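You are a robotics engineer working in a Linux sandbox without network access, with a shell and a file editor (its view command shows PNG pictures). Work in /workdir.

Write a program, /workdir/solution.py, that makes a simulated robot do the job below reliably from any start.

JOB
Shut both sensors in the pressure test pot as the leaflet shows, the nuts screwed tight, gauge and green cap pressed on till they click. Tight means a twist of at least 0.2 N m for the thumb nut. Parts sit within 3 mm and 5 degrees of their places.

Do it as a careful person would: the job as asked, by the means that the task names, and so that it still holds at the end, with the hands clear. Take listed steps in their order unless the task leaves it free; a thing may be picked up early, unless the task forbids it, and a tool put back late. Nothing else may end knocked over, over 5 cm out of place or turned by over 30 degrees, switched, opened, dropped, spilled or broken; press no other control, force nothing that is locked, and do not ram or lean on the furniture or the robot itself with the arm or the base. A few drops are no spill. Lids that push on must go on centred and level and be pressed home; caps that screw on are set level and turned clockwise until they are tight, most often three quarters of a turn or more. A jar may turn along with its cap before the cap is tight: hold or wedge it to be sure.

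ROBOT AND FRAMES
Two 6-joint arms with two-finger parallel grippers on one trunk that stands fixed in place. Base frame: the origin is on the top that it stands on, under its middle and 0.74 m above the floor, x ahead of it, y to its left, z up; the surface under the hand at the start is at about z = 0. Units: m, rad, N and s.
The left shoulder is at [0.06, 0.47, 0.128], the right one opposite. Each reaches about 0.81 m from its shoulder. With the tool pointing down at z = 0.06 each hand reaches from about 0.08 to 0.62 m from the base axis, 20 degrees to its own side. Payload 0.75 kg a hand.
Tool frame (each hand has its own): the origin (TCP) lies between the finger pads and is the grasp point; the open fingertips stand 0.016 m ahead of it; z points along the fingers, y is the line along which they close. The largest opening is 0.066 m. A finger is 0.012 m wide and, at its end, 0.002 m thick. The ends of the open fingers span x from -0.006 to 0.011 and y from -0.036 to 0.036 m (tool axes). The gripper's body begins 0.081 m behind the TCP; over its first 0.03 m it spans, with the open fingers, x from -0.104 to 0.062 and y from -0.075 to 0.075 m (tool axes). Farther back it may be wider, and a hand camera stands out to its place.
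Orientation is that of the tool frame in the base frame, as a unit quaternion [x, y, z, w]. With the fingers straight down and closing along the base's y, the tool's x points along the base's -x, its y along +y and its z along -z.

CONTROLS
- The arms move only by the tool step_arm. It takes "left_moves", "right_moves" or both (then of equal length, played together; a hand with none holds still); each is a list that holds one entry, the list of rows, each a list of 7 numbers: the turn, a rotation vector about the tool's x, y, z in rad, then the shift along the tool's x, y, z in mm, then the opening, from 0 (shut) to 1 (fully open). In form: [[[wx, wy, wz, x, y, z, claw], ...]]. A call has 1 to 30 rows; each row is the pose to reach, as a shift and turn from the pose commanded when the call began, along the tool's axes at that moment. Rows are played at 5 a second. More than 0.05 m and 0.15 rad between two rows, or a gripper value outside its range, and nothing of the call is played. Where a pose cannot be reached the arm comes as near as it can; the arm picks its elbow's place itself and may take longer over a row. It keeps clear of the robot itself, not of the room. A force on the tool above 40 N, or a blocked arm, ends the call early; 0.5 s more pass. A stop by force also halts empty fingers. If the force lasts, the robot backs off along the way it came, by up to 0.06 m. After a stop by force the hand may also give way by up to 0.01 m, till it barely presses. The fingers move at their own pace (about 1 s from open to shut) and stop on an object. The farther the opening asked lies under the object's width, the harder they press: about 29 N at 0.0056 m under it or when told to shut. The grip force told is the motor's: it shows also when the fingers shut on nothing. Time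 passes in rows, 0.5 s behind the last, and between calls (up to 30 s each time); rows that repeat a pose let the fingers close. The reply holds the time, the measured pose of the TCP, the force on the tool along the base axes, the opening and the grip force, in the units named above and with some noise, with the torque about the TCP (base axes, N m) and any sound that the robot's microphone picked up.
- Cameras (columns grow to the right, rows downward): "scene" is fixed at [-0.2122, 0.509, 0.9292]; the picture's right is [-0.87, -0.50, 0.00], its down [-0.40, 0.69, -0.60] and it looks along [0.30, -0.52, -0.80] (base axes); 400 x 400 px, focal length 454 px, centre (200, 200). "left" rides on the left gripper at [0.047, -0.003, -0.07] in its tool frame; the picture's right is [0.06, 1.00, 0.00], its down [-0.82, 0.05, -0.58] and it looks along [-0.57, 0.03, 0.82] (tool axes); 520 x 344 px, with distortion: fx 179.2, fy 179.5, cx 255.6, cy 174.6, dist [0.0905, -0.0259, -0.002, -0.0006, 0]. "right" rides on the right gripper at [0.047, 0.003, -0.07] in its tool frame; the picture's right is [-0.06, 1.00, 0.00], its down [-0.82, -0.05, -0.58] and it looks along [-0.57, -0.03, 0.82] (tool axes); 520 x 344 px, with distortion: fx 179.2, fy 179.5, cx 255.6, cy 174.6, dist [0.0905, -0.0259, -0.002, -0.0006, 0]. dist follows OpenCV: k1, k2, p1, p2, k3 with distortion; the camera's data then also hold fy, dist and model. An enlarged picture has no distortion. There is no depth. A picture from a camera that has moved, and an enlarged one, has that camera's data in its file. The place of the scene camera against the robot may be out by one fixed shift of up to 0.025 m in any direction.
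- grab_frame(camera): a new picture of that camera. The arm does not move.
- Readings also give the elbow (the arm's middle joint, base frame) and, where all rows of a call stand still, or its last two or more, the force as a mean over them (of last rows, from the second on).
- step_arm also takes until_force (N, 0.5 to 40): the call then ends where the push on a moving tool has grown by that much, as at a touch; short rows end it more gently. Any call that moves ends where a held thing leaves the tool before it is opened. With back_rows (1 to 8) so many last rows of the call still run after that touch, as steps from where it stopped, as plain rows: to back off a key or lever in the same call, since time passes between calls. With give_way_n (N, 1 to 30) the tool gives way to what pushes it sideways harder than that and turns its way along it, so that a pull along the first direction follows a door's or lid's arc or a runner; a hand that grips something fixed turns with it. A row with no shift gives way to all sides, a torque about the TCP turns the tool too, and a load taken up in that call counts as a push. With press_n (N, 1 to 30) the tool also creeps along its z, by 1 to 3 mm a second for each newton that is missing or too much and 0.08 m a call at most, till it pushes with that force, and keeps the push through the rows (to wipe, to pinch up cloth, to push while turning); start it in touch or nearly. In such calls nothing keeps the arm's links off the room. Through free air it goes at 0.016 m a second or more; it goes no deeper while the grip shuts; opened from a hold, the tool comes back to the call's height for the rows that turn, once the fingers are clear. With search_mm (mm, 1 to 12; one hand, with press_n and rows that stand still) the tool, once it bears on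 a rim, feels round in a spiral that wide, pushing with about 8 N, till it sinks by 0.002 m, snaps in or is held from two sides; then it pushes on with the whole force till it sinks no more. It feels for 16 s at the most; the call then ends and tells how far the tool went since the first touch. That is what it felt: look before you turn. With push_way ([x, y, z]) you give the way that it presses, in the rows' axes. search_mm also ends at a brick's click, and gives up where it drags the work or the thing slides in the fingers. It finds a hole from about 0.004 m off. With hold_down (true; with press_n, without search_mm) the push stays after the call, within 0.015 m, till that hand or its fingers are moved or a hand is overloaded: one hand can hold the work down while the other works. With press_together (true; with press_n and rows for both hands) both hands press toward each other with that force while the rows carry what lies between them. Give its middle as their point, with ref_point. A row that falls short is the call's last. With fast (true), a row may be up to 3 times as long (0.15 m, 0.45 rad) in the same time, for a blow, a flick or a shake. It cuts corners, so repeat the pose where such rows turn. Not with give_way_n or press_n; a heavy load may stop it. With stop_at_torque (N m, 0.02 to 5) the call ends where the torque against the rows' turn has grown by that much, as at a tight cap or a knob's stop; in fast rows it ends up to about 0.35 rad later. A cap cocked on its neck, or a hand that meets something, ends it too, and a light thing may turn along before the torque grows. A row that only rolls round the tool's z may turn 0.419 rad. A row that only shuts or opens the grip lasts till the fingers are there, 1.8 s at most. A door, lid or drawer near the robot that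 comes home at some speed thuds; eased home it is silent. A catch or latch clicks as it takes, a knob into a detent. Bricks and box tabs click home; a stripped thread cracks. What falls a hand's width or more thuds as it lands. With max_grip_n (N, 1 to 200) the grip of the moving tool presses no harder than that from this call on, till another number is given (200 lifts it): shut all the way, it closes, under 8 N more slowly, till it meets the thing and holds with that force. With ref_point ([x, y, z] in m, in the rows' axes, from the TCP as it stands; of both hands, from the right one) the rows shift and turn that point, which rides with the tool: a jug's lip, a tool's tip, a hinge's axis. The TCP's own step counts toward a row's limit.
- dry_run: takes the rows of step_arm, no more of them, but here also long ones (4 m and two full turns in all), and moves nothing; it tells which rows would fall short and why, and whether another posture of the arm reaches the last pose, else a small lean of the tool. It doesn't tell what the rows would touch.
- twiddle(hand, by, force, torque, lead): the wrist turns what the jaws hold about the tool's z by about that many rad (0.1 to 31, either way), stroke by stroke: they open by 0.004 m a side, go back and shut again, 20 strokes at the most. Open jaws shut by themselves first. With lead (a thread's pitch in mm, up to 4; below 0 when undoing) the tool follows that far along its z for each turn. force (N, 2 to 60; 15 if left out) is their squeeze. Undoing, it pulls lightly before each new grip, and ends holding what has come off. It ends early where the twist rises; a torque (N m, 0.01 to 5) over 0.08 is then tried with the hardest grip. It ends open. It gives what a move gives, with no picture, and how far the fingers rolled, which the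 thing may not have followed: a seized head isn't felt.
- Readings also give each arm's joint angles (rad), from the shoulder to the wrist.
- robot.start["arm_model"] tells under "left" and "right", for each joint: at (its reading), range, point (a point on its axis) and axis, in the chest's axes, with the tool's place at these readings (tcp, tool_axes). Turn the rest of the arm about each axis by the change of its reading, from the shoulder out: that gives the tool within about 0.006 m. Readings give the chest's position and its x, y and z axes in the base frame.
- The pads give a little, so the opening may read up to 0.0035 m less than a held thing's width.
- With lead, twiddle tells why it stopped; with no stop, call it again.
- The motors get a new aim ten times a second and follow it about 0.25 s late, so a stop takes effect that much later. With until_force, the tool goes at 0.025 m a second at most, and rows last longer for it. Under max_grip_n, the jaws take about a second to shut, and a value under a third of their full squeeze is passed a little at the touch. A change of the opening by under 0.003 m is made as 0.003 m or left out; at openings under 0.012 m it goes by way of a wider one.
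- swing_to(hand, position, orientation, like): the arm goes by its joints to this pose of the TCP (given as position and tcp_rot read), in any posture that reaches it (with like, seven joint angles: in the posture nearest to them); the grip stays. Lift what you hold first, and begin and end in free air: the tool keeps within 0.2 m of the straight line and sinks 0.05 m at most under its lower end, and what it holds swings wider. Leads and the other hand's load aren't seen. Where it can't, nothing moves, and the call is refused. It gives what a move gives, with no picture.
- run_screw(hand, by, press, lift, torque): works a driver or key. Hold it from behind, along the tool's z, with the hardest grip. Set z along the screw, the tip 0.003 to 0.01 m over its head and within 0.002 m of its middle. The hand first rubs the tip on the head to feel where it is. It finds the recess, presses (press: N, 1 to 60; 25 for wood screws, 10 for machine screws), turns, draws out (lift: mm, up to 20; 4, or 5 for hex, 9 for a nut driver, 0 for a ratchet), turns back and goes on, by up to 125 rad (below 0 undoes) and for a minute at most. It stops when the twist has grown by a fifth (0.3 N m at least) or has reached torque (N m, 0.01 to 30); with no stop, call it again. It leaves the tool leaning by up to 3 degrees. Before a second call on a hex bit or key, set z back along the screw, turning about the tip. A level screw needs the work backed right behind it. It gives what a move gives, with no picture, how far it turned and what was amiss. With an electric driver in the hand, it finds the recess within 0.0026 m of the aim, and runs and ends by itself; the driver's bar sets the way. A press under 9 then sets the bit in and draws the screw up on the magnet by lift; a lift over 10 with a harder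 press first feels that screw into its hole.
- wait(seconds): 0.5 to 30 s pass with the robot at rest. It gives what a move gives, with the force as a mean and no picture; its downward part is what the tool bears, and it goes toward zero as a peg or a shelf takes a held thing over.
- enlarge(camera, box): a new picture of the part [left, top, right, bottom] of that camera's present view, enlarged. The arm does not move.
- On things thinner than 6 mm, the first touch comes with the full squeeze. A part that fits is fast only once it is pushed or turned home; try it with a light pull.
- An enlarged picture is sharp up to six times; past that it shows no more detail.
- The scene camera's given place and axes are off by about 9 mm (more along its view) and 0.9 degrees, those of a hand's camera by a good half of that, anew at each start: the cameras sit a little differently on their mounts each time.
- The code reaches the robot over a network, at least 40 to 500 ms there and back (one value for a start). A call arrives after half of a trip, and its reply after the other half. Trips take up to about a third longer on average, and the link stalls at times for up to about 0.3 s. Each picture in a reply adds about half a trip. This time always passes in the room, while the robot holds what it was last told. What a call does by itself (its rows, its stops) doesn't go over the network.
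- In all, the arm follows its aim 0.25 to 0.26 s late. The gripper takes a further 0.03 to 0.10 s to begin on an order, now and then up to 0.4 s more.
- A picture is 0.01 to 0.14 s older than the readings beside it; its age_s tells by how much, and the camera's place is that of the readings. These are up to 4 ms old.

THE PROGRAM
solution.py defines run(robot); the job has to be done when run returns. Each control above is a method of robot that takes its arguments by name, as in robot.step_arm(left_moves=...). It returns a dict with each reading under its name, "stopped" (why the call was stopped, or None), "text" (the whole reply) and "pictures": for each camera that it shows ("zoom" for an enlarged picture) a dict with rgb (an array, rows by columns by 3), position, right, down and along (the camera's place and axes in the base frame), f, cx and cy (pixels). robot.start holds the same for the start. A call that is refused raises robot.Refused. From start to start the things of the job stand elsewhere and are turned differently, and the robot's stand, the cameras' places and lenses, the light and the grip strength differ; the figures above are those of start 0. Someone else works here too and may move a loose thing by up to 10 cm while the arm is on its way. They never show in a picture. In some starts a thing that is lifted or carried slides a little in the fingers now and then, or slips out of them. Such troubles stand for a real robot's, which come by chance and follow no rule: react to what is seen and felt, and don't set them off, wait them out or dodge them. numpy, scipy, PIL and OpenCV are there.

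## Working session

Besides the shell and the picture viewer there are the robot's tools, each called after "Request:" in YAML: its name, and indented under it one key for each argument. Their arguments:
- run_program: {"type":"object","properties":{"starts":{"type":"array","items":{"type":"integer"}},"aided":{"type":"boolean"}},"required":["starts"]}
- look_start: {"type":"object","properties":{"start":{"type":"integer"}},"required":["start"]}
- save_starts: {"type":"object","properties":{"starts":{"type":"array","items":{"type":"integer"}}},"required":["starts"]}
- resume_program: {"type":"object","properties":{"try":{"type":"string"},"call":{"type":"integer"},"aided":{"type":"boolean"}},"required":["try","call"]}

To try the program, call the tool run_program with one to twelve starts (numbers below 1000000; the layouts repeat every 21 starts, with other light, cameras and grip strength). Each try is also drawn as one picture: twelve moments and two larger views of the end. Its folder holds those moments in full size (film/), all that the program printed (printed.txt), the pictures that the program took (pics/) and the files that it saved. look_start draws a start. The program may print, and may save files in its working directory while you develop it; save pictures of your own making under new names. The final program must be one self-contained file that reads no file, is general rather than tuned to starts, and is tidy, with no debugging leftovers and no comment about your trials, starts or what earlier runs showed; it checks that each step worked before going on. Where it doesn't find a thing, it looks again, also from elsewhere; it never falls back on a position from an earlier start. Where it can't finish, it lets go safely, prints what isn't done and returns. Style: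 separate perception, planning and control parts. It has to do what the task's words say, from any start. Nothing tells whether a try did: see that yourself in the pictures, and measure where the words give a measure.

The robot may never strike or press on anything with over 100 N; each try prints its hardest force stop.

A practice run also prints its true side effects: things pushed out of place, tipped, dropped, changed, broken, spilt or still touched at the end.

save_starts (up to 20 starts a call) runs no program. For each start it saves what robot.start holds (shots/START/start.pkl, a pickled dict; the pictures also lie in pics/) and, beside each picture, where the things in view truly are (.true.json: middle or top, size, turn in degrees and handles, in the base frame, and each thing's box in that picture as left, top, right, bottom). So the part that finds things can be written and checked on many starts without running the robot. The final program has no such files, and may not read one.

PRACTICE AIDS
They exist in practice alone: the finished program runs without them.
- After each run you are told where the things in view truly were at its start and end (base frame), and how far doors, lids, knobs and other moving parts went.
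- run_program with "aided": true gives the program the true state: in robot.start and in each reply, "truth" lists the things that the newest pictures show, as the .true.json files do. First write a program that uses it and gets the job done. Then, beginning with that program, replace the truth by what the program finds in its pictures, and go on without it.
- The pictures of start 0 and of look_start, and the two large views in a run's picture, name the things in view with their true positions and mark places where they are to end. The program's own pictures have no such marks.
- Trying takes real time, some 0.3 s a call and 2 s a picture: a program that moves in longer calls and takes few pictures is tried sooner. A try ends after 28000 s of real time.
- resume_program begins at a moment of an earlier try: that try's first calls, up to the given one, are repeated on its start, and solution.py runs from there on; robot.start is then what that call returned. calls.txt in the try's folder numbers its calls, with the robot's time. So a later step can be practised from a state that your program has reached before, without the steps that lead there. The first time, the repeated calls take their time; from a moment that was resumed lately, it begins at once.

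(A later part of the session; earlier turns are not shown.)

```bash
cd /workdir && cat src/d_finder.py && cat t20.py
```

```text
# ======================================================================
# Perception: finding parts on the table by their colour and footprint.
# ======================================================================

# Each colour's range against the table: lightness, red against green, blue against green.
COLOURS = {
    'table': ((-0.5, -0.035, -0.05), (0.4, 0.04, 0.04)),
    'grey': ((-0.65, -0.09, 0.055), (1, 0.02, 0.25)),
    'white': ((0.02, -0.09, 0.055), (1, 0.02, 0.25)),
    'black': ((-3, -0.12, -0.1), (-0.62, 0.13, 0.28)),
    'red': ((-2, 0.5, -0.25), (0.5, 2, 0.3)),
    'blue': ((-2, -2, 0.35), (0.6, -0.25, 2)),
    'green': ((-2, -2, -2), (0.4, -0.25, -0.1)),
    'yellow': ((-2, -0.05, -2), (0.8, 0.4, -0.3)),
    'glass': ((-0.8, -0.33, 0.0), (0.3, -0.055, 0.17)),
    'wood': ((-1.1, 0.08, -0.3), (0.3, 0.27, 0.0)),
}


class Footprint:
    """How a part looks from above: a patch of colour at a height, with none of it beyond `margin`.

    `size` is a ring's two radii, or a rectangle's two sides if it has `yaws`. A part stands at `foot`. Its
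    `marks` are spots of a skin that tell how it is turned."""

    CELL = 2.5

    def __init__(self, colour, height, size, margin, yaws=0, foot=0.0, marks=None):
        self.colour, self.height, self.foot, self.marks = colour, height, foot, marks
        self.yaws = np.arange(max(yaws, 1)) * np.pi / max(yaws, 1)
        extent = int(((np.hypot(*size) / 2 if yaws else size[1]) + margin + 12) / self.CELL)
        x, y = np.meshgrid(*[np.arange(-extent, extent + 1) * self.CELL] * 2)
        self.stencils = []
        for yaw in self.yaws:
            if yaws:
                beyond = np.maximum(np.abs(x * np.cos(yaw) + y * np.sin(yaw)) - size[0] / 2,
                                    np.abs(y * np.cos(yaw) - x * np.sin(yaw)) - size[1] / 2)
            else:
                beyond = np.maximum(np.hypot(x, y) - size[1], size[0] - np.hypot(x, y))
            masks = beyond <= 0, (beyond > margin) & (beyond < margin + 9)
            self.stencils.append([(mask / mask.sum()).astype(np.float32) for mask in masks])


FOOTPRINTS = {
    'base': Footprint('grey', 14, (-1, 72), 5, marks=('brass', [INLET + 20 * UP])),
    'lid': Footprint('blue', 13, (16, 71), 5, marks=('hole', [rod + 13.2 * UP for rod in RODS])),
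    'barrel': Footprint('glass', 45, (38, 54), 26),
    'upper seal': Footprint('red', 6, (45.5, 54), 4),
    'lower seal': Footprint('black', 12, (45.5, 52.5), 4, foot=9),
    'cradle': Footprint('yellow', 14, (74, 42), 6, yaws=18),
    'holder': Footprint('wood', 13, (150, 68), 6, yaws=18),
    'gauge': Footprint('white', 48, (-1, 21), 3, foot=5),
    'sensor': Footprint('black', 27, (62, 12), 6, yaws=18, foot=4),
    'nut': Footprint('yellow', 10, (4, 12), 6),
    'cap': Footprint('green', 9, (-1, 6), 6),
}
STOCK = ['base', 'lid', 'upper seal', 'lower seal', 'cradle', 'barrel', 'holder', 'gauge', 'sensor 1', 'sensor 2',
         'nut 1', 'nut 2', 'nut 3', 'cap']


class Overlook:
    """What a whole picture shows of the table."""

    RANGE = 420.0
    COARSE = 4

    def __init__(self, belief, view):
        self.view, self.camera = view, belief.where(view.frame)
        self.height = self.camera[2, 3]
        tone = view.tone[::self.COARSE, ::self.COARSE]
        rows, columns = np.indices(tone.shape[:2])
        rays = view.rays(np.c_[columns.ravel(), rows.ravel()] * float(self.COARSE))
        depth = cast(belief.blockers(), self.camera, rays)[0]
        rays = rays @ self.camera[:3, :3].T
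        ground = self.camera[:3, 3] - rays * self.height / np.minimum(rays[:, 2:], -1e-3)
        near = np.isinf(depth) & (np.abs(ground[:, :2] - (180, 0)) < (200, 420)).all(axis=1)
        self.table = np.median(tone.reshape(-1, 3)[near if near.sum() > 200 else np.isinf(depth)], axis=0)
        tops = np.where(np.isinf(depth), 0, self.height + rays[:, 2] * np.minimum(depth, 1e4))
        tops = cv2.dilate(tops.reshape(rows.shape).astype(np.float32), np.ones((3, 3)))
        self.tops = cv2.resize(tops, tuple(view.size), interpolation=cv2.INTER_NEAREST)

    def mask(self, colour):
        low, high = COLOURS[colour]
        return np.all((self.view.tone > self.table + low) & (self.view.tone < self.table + high), axis=2)

    def read(self, image, points):
        """The image at these points, and whether nothing known hides them."""
        local = apply(inverse(self.camera), points)
        pixels = self.view.pixels(local)
        shown = (local[..., 2] > 20) & self.view.holds(pixels, 1) & (sample(self.tops, pixels) <= points[..., 2] + 1)
        return sample(image.astype(np.float32), pixels) * shown, shown.astype(np.float32)

    def candidates(self, footprint):
        """The poses at which the picture best matches a footprint, with their scores."""
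        steps = np.arange(-self.RANGE, self.RANGE, footprint.CELL)
        x, y = np.meshgrid(steps, steps)
        points = np.dstack([x + self.camera[0, 3], y + self.camera[1, 3], np.full_like(x, footprint.height)])
        coloured, shown = self.read(self.mask(footprint.colour), points)
        scores = []
        for stencils in footprint.stencils:
            (inside, outside), (seen, rim) = ([cv2.filter2D(image, -1, stencil, borderType=cv2.BORDER_CONSTANT)
                                               for stencil in stencils] for image in (coloured, shown))
            scores.append((inside / np.maximum(seen, 0.8) - outside / np.maximum(rim, 0.3)) * (rim > 0.4))
        best = np.max(scores, axis=0) * (np.hypot(x, y) < 1.25 * self.height)
        peaks = np.argwhere((best > 0.35) & (best == cv2.dilate(best, np.ones((9, 9)))))
        found = [(best[i, j], pose((*points[i, j, :2], footprint.foot))
                  @ turn(z=footprint.yaws[np.argmax([score[i, j] for score in scores])])) for i, j in peaks]
        return sorted(found, key=lambda candidate: -candidate[0])[:5]

    def turned_to_marks(self, T, skin, spots):
        """The pose turned so that the spots fall where the picture shows that skin best, or None."""
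        poses = [T @ turn(z=angle) for angle in np.radians(np.arange(0, 360, 1.5))]
        strength = (self.view.tone - self.table) @ SKIN_WEIGHTS[SKIN_NUMBER[skin], :3]
        pixels = self.view.pixels(np.array([apply(inverse(self.camera) @ turned, spots) for turned in poses]))
        shown = self.view.holds(pixels) & (sample(self.tops, pixels) <= 1)
        values = sample(cv2.GaussianBlur(strength, (0, 0), 0.8), pixels)
        if shown.mean() < 0.4:
            return None
        scores = ((values - np.median(values[shown])) * shown).sum(axis=1) / len(spots)
        return poses[np.argmax(scores)] if scores.max() > 0.2 else None

    def leaflet_votes(self, poses):
        """How well the leaflet's white face, with table around it, fits each of these poses."""
        face = [(x, -97 + 131 * up, 265 * up) for x in np.linspace(-195, 195, 7) for up in (0.05, 0.3, 0.6, 0.9)]
        around = [(x, -115, 0) for x in np.linspace(-195, 195, 7)]
        around += [(x, -97 + 131 * up, 265 * up) for x in (-228, 228) for up in (0.05, 0.2, 0.4, 0.6)]
        points = np.einsum('nij,kj->nki', poses[:, :3, :3], face + around) + poses[:, None, :3, 3]
        white = self.mask('grey') * 1.0 - self.mask('table')
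        signs = np.r_[np.ones(len(face)), np.full(len(around), -1.5)]
        return np.concatenate([self.read(white * (self.tops < 1), some)[0] @ signs
                               for some in np.array_split(points, len(points) // 20000 + 1)])


class Finder:
    """Enters parts into the belief when they are first seen, and drops those that other views deny."""

    def __init__(self, belief, eyes):
        self.belief, self.eyes = belief, eyes
        self.votes, self.overlooks = {}, []

    def missing(self, names=STOCK):
        return [name for name in names if name not in self.belief.parts or self.votes[name] < 2]

    def take_stock(self, view, names=STOCK):
        """Checks the parts that are known against a whole picture, and seeks those that are not."""
        belief = self.belief
        for name in [name for name in STOCK if name in belief.parts]:
            fit = Fit(belief, view, name)
            if self.eyes.good(fit):
                fit.accept()
                self.votes[name] += 1
            elif fit.count >= 20 and fit.share < 0.3 and name in names:
                self.votes[name] -= 1
                if self.votes[name] <= 0:
                    del belief.parts[name]
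        overlook = Overlook(belief, view)
        for name in names:
            if name not in belief.parts and self.seek(overlook, name):
                self.votes[name] = 1
                overlook = Overlook(belief, view)
        self.overlooks.append(overlook)

    def seek(self, overlook, name):
        belief, footprint = self.belief, FOOTPRINTS[kind_of(name)]
        for _, T in overlook.candidates(footprint):
            if self.try_at(overlook, name, T, footprint):
                return True
            belief.parts.pop(name, None)
        return False

    def try_at(self, overlook, name, T, footprint):
        """Enters the part at about T if its outline is there."""
        belief, view = self.belief, overlook.view
        doubt = spread((0.2, 0.2, 5), (30, 30, 4 if footprint.foot else 0.4))
        for shape, slack in ((SHAPES[kind_of(name)], 5.0), (SHAPES[kind_of(name)], 2.0)):
            belief.put(name, T, doubt)
            cov = belief.cov.copy()
            belief.tie(view.frame, name, slack)
            fit = Fit(belief, view, name)
            T = T @ step_pose(fit.step * (0, 0, 1, 1, 1, 0))
            belief.cov = cov
            if footprint.marks and slack > 2:
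                T = overlook.turned_to_marks(T, *footprint.marks)
            if T is None or fit.count < 12:
                return False
        if not self.eyes.good(fit) or (footprint.marks and fit.marked < 0.4):
            return False
        belief.put(name, T, doubt)
        belief.tie(view.frame, name, 2.0)
        return self.eyes.confirm(view, name)

    def place_leaflet(self):
        """Enters the leaflet where the pictures taken so far agree that it is."""
        grid = itertools.product(np.arange(-330, 640, 25), np.arange(-300, 301, 25), np.radians(np.arange(-40, 41, 10)))
        steps = np.array([(x, y, yaw + np.copysign(np.pi / 2, 150 - x)) for x, y, yaw in grid if abs(x - 150) > 220])
        for _ in range(2):
            poses = np.array([shift(x, y) @ turn(z=yaw) for x, y, yaw in steps])
            votes = sum(overlook.leaflet_votes(poses) for overlook in self.overlooks)
            steps = steps[np.argmax(votes)] + list(itertools.product(
                np.arange(-24, 25, 6), np.arange(-40, 41, 10), np.radians(np.arange(-10, 11, 2))))
        if votes.max() > 15:
            self.belief.put('leaflet', poses[np.argmax(votes)], spread(3, 10))
        return votes.max()
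# offline finder test on survey runs
from lab import *
import sys
TN['leaflet']='leaflet'
class R: pass
V='-v' in sys.argv
for run in [a for a in sys.argv[1:] if a[0]!='-'] or sorted(os.path.basename(r) for r in glob.glob('runs/035_*'))+['021_start0']:
    L=replay(run); st=pickle.load(open(glob.glob('runs/%s*/cp_survey.pkl'%run)[0],'rb'))['start']
    P=truth_poses([st.get('truth')]+[r.get('truth') for n,k,kw,r in L if n<=20])
    B=Belief(st); rb=R(); rb.start=st; E=Eyes(rb,B); F=Finder(B,E); t0=time.time(); first={}
    if V:
        o=Finder.try_at
        def ta(self,ov,name,T,fp,o=o):
            r=o(self,ov,name,T,fp); print('     try',name,T[:2,3],r); return r
        Finder.try_at=ta
    for n,kind,kw,r in L:
        if n>20: break
        if kind!='enlarge': B.sense(r); continue
        cam=kw['camera']
        if n<5:
            rb.enlarge=lambda **k: {'pictures':{'zoom':picture(r)}}; E.measure_fingers(cam); continue
        F.take_stock(View(B,cam,picture(r)))
        for p in B.parts: first.setdefault(p,n)
        if V: print('  ',n,{p:F.votes[p] for p in B.parts})
    t1=time.time(); v=F.place_leaflet()
    print(run,'%.1fs %.1fs'%(t1-t0,time.time()-t1),'leaflet votes',v,'missing',F.missing())
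    out=[]
    for p in B.parts:
        T=B.where(p); c=[U for k,U in P.items() if kind_of(k)==kind_of(p)]
        if not c: out.append(p+':?'); continue
        U=min(c,key=lambda U:length((U-T)[:2,3])); per={'base':360,'leaflet':360,'lid':120,'cradle':180,'holder':180,'sensor':180}.get(kind_of(p))
        out.append('%s@%s/%s:%.0f%s'%(p,first.get(p),F.votes.get(p),length((U-T)[:2,3]),'/%.0fd'%wrap((bearing(T[:3,0])-bearing(U[:3,0]))/DEG,per) if per else '')+('z%.1f'%T[2,3] if abs(T[2,3])>1 else ''))
    print('   ',' '.join(out),flush=True)
```

```bash
cd /workdir && cat src/e_planning.py src/f_control.py
```

```text
# ======================================================================
# Planning: grasps, viewpoints and paths that keep clear of everything.
# ======================================================================

DOWN = turn(y=np.pi)


class Trouble(Exception):
    """A step cannot go on as planned."""


def gap_between(A, a, B, b, limit):
    """The distance between two placed shapes, or `limit` if it is more."""
    T = inverse(B) @ A
    if length(apply(T, a.middle) - b.middle) > a.radius + b.radius + limit:
        return limit
    for T, first, second in ((T, a, b), (inverse(T), b, a)):
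        points = apply(T, first.points)
        points = points[np.all((points > second.low - abs(limit)) & (points < second.high + abs(limit)), axis=1)]
        if len(points):
            limit = min(limit, second.distance(points).min())
    return limit


class Room:
    """All that one arm has to keep clear of."""

    FAR = 40.0

    def __init__(self, belief, hand, ignore=(), reserved=()):
        self.belief, self.hand, self.chain = belief, hand, belief.chains[hand]
        carried = belief.carried_by(hand)
        self.load = [(belief.mean[name], belief.parts[name]) for name in carried]
        self.things = [(belief.where(name), shape) for name, shape in belief.parts.items()
                       if name not in carried and name not in ignore]
        self.robot = MAST + list(reserved)
        if other_than(hand) not in ignore:
            self.robot += belief.arm_bodies(other_than(hand))
        self.pedestal = belief.limbs(hand, self.chain.home)[0]
        self.no_go = pose(self.chain.shoulder * (1, 1, 0)), ARM_FOOT

    def gap(self, T, shape, bodies):
        gap = min(self.FAR, apply(T, shape.points)[:, 2].min())
        for B, body in bodies:
            gap = gap_between(T, shape, B, body, gap)
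        return gap

    def gaps(self, q, opening):
        """The clearances of the fingers, of the rest of the arm, and of what the hand carries."""
        T, bodies = self.belief.tool_at(self.hand, q), self.things + self.robot
        fingers, palm = gripper(round(opening))
        _, upper_arm, forearm = self.belief.limbs(self.hand, q)
        own = [self.pedestal, upper_arm]
        tips, body = (min(self.gap(T, shape, bodies + own), gap_between(self.chain.forward(q)[0], shape, *self.no_go, self.FAR))
                      for shape in (fingers, palm))
        load = min([self.gap(T @ held, shape, bodies + own) for held, shape in self.load], default=self.FAR)
        return np.array([tips, min(body, self.gap(*forearm, bodies)), load])

    def strain(self, q):
        """How awkward a posture is: near a joint's limit, stretched out, or with a straight wrist."""
        wrist = self.chain.forward(q)[2][4]
        stretch = length(wrist - self.chain.shoulder)
        margin = min(self.chain.margin(q), abs(q[4]) - 0.25)
        if margin < 0.1 or stretch > 597:
            return np.inf
        return max(0.0, 0.45 - margin) * 6 + (max(0.0, stretch - 530) / 35) ** 2

    def cost(self, T, opening, low, high):
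        """How bad it is to work between these heights over T."""
        total = 0.0
        for height in np.linspace(low, high, 2 + int(high - low) // 60):
            q = self.belief.joints_for(self.hand, shift(z=height) @ T)
            if q is None or self.strain(q) == np.inf:
                return np.inf
            fingers, arm, _ = self.gaps(q, opening)
            if fingers < 0.3 or arm < 3:
                return np.inf
            total = max(total, self.strain(q) + max(0.0, 3 - fingers) + (max(0.0, 25 - arm) / 9) ** 2)
        return total

    def sweep(self, T, opening):
        """The widest span of the wrist's roll through which the hand is clear at T."""
        q = self.belief.joints_for(self.hand, T)
        if q is None or self.strain(np.r_[q[:5], 0.0]) == np.inf:
            return 0.0, 0.0
        rolls = np.linspace(-2.7, 2.7, 19)
        clear = [np.all(self.gaps(np.r_[q[:5], roll], opening)[:2] > (0.3, 12)) for roll in rolls]
        spans = [[roll for roll, _ in group] for free, group in itertools.groupby(zip(rolls, clear), lambda x: x[1]) if free]
        widest = max(spans, key=len, default=[0.0])
        return widest[0], widest[-1]

    def is_clear(self, path, opening, needed):
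        for a, b in zip(path, path[1:]):
            count = int(np.abs(b - a) @ (500, 500, 400, 200, 250, 120) / 18) + 1
            for k in sorted(range(1, count + 1), key=lambda k: -(k & -k)):
                if np.any(self.gaps(a + (b - a) * k / count, opening) < needed):
                    return False
        return True

    def raised(self, q, height):
        """The posture with the tool lifted to this height, and drawn in as far as that takes."""
        T = self.belief.tool_at(self.hand, q)
        inward = unit((self.chain.shoulder - T[:3, 3]) * (1, 1, 0))
        for back in range(0, 200, 20):
            lifted = self.belief.joints_for(self.hand, pose(max(0, height - T[2, 3]) * UP + back * inward) @ T, q)
            if lifted is not None and self.strain(lifted) < 3:
                return lifted
        return q

    def route(self, goal, opening):
        """Joint waypoints to the goal: up, across and down, as low as is safe."""
        start = self.belief.joints[self.hand]
        ends = np.minimum(self.gaps(start, opening), self.gaps(goal, opening))
        if self.gaps(goal, opening).min() < 0:
            raise Trouble('the %s hand has no room where it has to go' % self.hand)
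        lowest = min(self.belief.tool_at(self.hand, q)[2, 3] for q in (start, goal))
        rng = np.random.default_rng(0)
        for margin in (24, 14):
            needed = np.minimum(margin, ends - 2)
            for rise in (0, 30, 60, 90, 120, 160, 200, 250):
                path = [start, self.raised(start, lowest + rise), self.raised(goal, lowest + rise), goal]
                if self.is_clear(path, opening, needed):
                    return path[1:]
        for _ in range(60):
            first, last = (self.raised(q, rng.uniform(100, 330)) for q in (start, goal))
            via = first + (last - first) * rng.uniform(0, 1, 6)
            via[[1, 2, 4]] = self.chain.home[[1, 2, 4]] + rng.normal(0, 0.3, 3)
            path = [start, first, via, last, goal]
            if self.chain.margin(via) > 0.1 and self.is_clear(path, opening, needed):
                return path[1:]
        raise Trouble('the %s hand has no clear way' % self.hand)

    def viewpoint(self, target, distances, elevations, heading=None, turns=(0, 20, -20, 40, -40)):
        """A free posture from which the hand's camera sees the target; the first choices are preferred."""
        if heading is None:
            heading = bearing(target - self.chain.shoulder)
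        eye = self.belief.mean[self.hand + ' camera'][:3, 3]
        choices = sorted(itertools.product(*map(enumerate, (distances, elevations, turns))),
                         key=lambda choice: sum(rank for rank, _ in choice))
        for (_, distance), (_, elevation), (_, swing) in choices:
            way = heading + swing * DEG
            sight = compass(way) * np.cos(elevation * DEG) - UP * np.sin(elevation * DEG)
            T = pose(target - distance * sight) @ turn(z=way) @ DOWN @ turn(y=(elevation - 72) * DEG) @ pose(-eye)
            q = self.belief.joints_for(self.hand, T)
            if q is not None and self.strain(q) < 1 and self.gaps(q, OPEN).min() >= 30:
                return q
        return None


class Handling:
    """How a kind of part is taken: the fingertips go to one of `points` and close along one of `bearings`."""

    def __init__(self, width, points, bearings=(0, 180), leans=(0, 15, -15, 30, -30), folds=24, spare=14.0,
                 slack=8.0):
        self.width, self.folds = width, folds
        self.opening, self.loose = min(OPEN, width + spare), width + min(spare, slack)
        self.styles = sorted(
            (((lean / 15) ** 2 * 0.5 + abs(point[0]) / 30 + (abs(wrap(way, 180)) / 15 if folds == 2 else 0),
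              shift(*point) @ turn(z=way * DEG) @ DOWN @ turn(y=lean * DEG) @ pose(-FINGERTIP))
             for point, way, lean in itertools.product(points, bearings, leans)), key=lambda style: style[0])

    def spins(self):
        return [turn(z=2 * np.pi * k / self.folds) for k in range(self.folds)]


HANDLING = {
    'lower seal': Handling(7.0, [(0, 49, 2.0)], leans=(0, 10, -10)),
    'cradle': Handling(4.5, [(x, y, 11) for x in (0, 6, -6) for y in (18.75, -18.75)], leans=(0, 15, -15),
                       folds=2, spare=7.5),
    'sensor': Handling(8.5, [(0, 0, 51)], (0, 180, 20, 200, -20, 160, 45, 225, -45, 135), folds=2, slack=4),
    'barrel': Handling(4.7, [(0, 47.65, 72)]),
    'upper seal': Handling(8.6, [(0, 49.7, 3.0)], leans=(0, 10, -10)),
    'lid': Handling(21.8, [(0, 0, 19)], range(0, 120, 20), folds=3),
    'nut': Handling(24.7, [(0, 0, 5)], [0]),
    'gauge': Handling(49.8, [(0, 0, 25)], [0]),
    'cap': Handling(13.4, [(0, 0, 6)], [0], (0, 15, -15, 25, -25, 35, -35, 45, -45, 55, -55, 62, -62)),
}


def plan_transfer(belief, name, place, drop, rise, hands=HANDS):
    """The best hand, its pose against the part, and the part's pose at its place; or None."""
    handling, source = HANDLING[kind_of(name)], belief.where(name)
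    spins, best, lowest = handling.spins(), None, np.inf
    for hand in hands:
        room = Room(belief, hand, ignore=(name, other_than(hand)))
        for awkwardness, style in handling.styles:
            if awkwardness >= lowest:
                break
            taking = [room.cost(source @ spin @ style, handling.opening, 0, 30) for spin in spins]
            if awkwardness + min(taking) >= lowest:
                continue
            putting = [room.cost(place @ spin @ style, handling.loose, drop, rise) for spin in spins]
            for (first, cost), (last, more) in itertools.product(zip(spins, taking), zip(spins, putting)):
                roll = wrap(bearing((place @ last)[:3, 0]) - bearing((source @ first)[:3, 0]))
                total = awkwardness + cost + more + 0.1 * abs(roll)
                if total < lowest:
                    best, lowest = (hand, first @ style, place @ last @ inverse(first)), total
    return best


# ======================================================================
# Control: moving soft joints with friction to where they are wanted.
# ======================================================================

class Friction:
    """How far a joint's aim must lead the joint before it moves, either way. Learnt while moving."""

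    SCATTER = 3e-3

    def __init__(self):
        self.state = np.c_[np.zeros(6), np.ones(6)]
        self.cov = np.tile(np.diag([0.005 ** 2, 0.35 ** 2]), (6, 1, 1))

    @staticmethod
    def usual(reach, ways):
        sag = np.array([0, -0.04 * reach, -6.0, 0, 0, 0])
        return (sag + ways * np.array([1.8, 7 + 0.022 * reach, 8.0, 3.5, 4.0, 3.0])) * 1e-3

    def lead(self, reach, ways):
        return self.state[:, 0] + self.state[:, 1] * self.usual(reach, ways)

    def forget(self, amount):
        self.cov[:, 0, 0] += amount ** 2
        self.cov[:, 1, 1] += 0.02 ** 2

    def learn(self, reach, ways, shortfall):
        rows = np.c_[np.ones(6), self.usual(reach, ways)] * (ways != 0)[:, None]
        shared = np.einsum('jab,jb->ja', self.cov, rows)
        gain = shared / ((shared * rows).sum(axis=1) + self.SCATTER ** 2)[:, None]
        self.state += gain * shortfall[:, None]
        self.state[:, 1] = np.clip(self.state[:, 1], 0.3, 2.5)
        self.cov -= gain[:, :, None] * shared[:, None, :]


class Arm:
    """Drives one arm. Rows count from the commanded pose, so that pose is kept track of."""

    def __init__(self, robot, belief, hand):
        self.robot, self.belief, self.hand = robot, belief, hand
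        self.chain, self.friction = belief.chains[hand], Friction()
        self.command = self.chain.forward(self.joints)[0]
        self.opening, self.reply = OPEN, robot.start

    @property
    def joints(self):
        return self.belief.joints[self.hand]

    @property
    def tool(self):
        return self.belief.where(self.hand)

    @property
    def width(self):
        return self.belief.openings[self.hand]

    def lead(self, q, ways=0):
        return self.friction.lead(self.reach(q), ways)

    def reach(self, q):
        return length((self.chain.forward(q)[0][:3, 3] - self.chain.shoulder)[:2])

    def joints_for(self, T):
        q = self.belief.joints_for(self.hand, T, self.joints)
        if q is None or self.chain.margin(q) < 0:
            raise Trouble('the %s hand cannot reach' % self.hand)
        return q

    def take(self, reply):
        self.reply = reply
        self.belief.sense(reply)

    def anchor(self):
        """Commands the present pose outright, after which the commanded pose is known."""
        T = self.chain.forward(self.joints + self.lead(self.joints))[0]
        self.take(self.robot.swing_to(
            hand=self.hand, position=(T[:3, 3] / 1000).tolist(),
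            orientation=Rotation.from_matrix(T[:3, :3]).as_quat().tolist(),
            like=np.insert(self.joints, 2, 0.0).tolist()))
        self.command = T

    def play(self, aims, **options):
        """Plays joint aims as rows; tells whether all of them ran."""
        poses = []
        for aim in aims:
            before = poses[-1] if poses else self.command
            step = step_of(inverse(before) @ self.chain.forward(aim)[0])
            count = int(max(length(step[:3]) / 0.14, length(step[3:]) / 47)) + 1
            poses += [before @ step_pose(step * (k + 1) / count) for k in range(count)]
        return self.play_poses(poses, **options)

    def play_poses(self, poses, **options):
        while poses:
            turned = [length(step_of(inverse(self.command) @ T)[:3]) > 2.8 for T in poses[:30]] + [True]
            batch, poses = poses[:turned.index(True)], poses[turned.index(True):]
            rows = [step_of(inverse(self.command) @ T).tolist() + [self.opening / OPEN] for T in batch]
            self.take(self.robot.step_arm(**{self.hand + '_moves': [rows]}, **options))
            self.command = batch[-1]
            if self.reply['stopped']:
                self.command = self.chain.forward(self.joints)[0]
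                return False
            if 'out of reach' in self.reply['text']:
                self.anchor()
                raise Trouble('the %s hand cannot reach' % self.hand)
        return True

    def follow(self, path, free=True):
        """Leads the joints along a path, each by its friction, and eases off at the end."""
        start, aims, ways, run = self.joints, [], np.zeros(6), np.zeros(6)
        for before, q in zip([start] + path[:-1], path):
            turned = (np.abs(q - before) > 1e-4) & (np.sign(q - before) != ways)
            ways, run = np.where(turned, np.sign(q - before), ways), np.where(turned, 0, run) + np.abs(q - before)
            aims += [q + self.lead(q, ways)] if aims else [before + self.lead(q, ways), q + self.lead(q, ways)]
        goal = path[-1]
        done = self.play(aims + [aims[-1], goal + self.lead(goal)])
        self.friction.forget(1e-3 + 4e-3 * min(1.0, length(goal - start)))
        if done and free:
            self.friction.learn(self.reach(goal), ways * (run > 4e-3), goal - self.joints)
        return done

    def travel(self, waypoints, pace=35.0):
        """Goes by joint waypoints, easing in and out of each, at about `pace` mm a row."""
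        path = []
        for a, b in zip([self.joints] + waypoints, waypoints):
            step = step_of(inverse(self.chain.forward(a)[0]) @ self.chain.forward(b)[0])
            count = int(1.4 * max(length(step[3:]), 270 * np.abs(b - a).max()) / pace) + 2
            if np.abs(b - a).max() > 1e-3:
                path += [a + (b - a) * (1 - np.cos(np.pi * k / count)) / 2 for k in range(1, count + 1)]
        if path and not self.follow(path):
            raise Trouble('the %s arm was stopped on its way' % self.hand)

    def go(self, goal, ignore=()):
        self.travel(Room(self.belief, self.hand, ignore).route(goal, self.width))

    def line(self, start, end, pace):
        """The joints along a straight line between two poses of the tool."""
        step = step_of(inverse(start) @ end)
        count = int(max(length(step[3:]), 200 * length(step[:3])) / pace) + 1
        return [self.joints_for(start @ step_pose(step * k / count)) for k in range(1, count + 1)]

    def glide(self, T, pace=10.0, free=True):
        return self.follow(self.line(self.tool, T, pace), free)

    def approach(self, T, beyond=0.0, free=True):
        """Backs off and comes down to T, and on `beyond` it, dragging every joint the same way each time."""
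        q = self.joints_for(T)
        rise = self.joints_for(shift(z=8) @ T) - q
        J = self.chain.forward(q)[1]
        ways = np.where(np.abs(rise) > 2e-3, np.sign(rise), np.where(T[2, :3] @ J[3:] < -50, -1, 1))
        back = ways * np.maximum(np.abs(rise), (6e-3, 10e-3, 8e-3, 7e-3, 8e-3, 10e-3))
        deeper = self.line(T, shift(z=-beyond) @ T, 3.0) if beyond else []
        return self.follow([q + back, q + back, q + back / 2, q] + deeper, free)

    def miss(self, T, point):
        """How far a point of the tool is from where it would be with the tool at T, and the angle between."""
        return apply(self.tool, point) - apply(T, point), length(step_of(inverse(T) @ self.tool)[:3])

    def settle(self, T, within, point=FINGERTIP):
        """Repeats the approach until the point is this near its aim sideways."""
        for _ in range(7):
            if not self.approach(T):
                raise Trouble('the %s arm was stopped' % self.hand)
            offset, angle = self.miss(T, point)
            if length(offset[:2]) < within and abs(offset[2]) < 0.5 + 1.5 * within and angle < 0.004 + 0.006 * within:
                return True
        return False

    def roll(self, angle, pace=0.41, about=(0, 0, 0), **options):
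        """Lets the fingers reach their opening, then turns the tool about its axis or one beside it."""
        count = int(abs(angle) / pace) + 1
        return self.play_poses([self.command @ pose(about) @ turn(z=angle * k / count) @ inverse(pose(about))
                                for k in range(count + 1)], **options)

    def set_opening(self, opening):
        if opening != self.opening:
            self.opening = opening
            self.play_poses([self.command])
```

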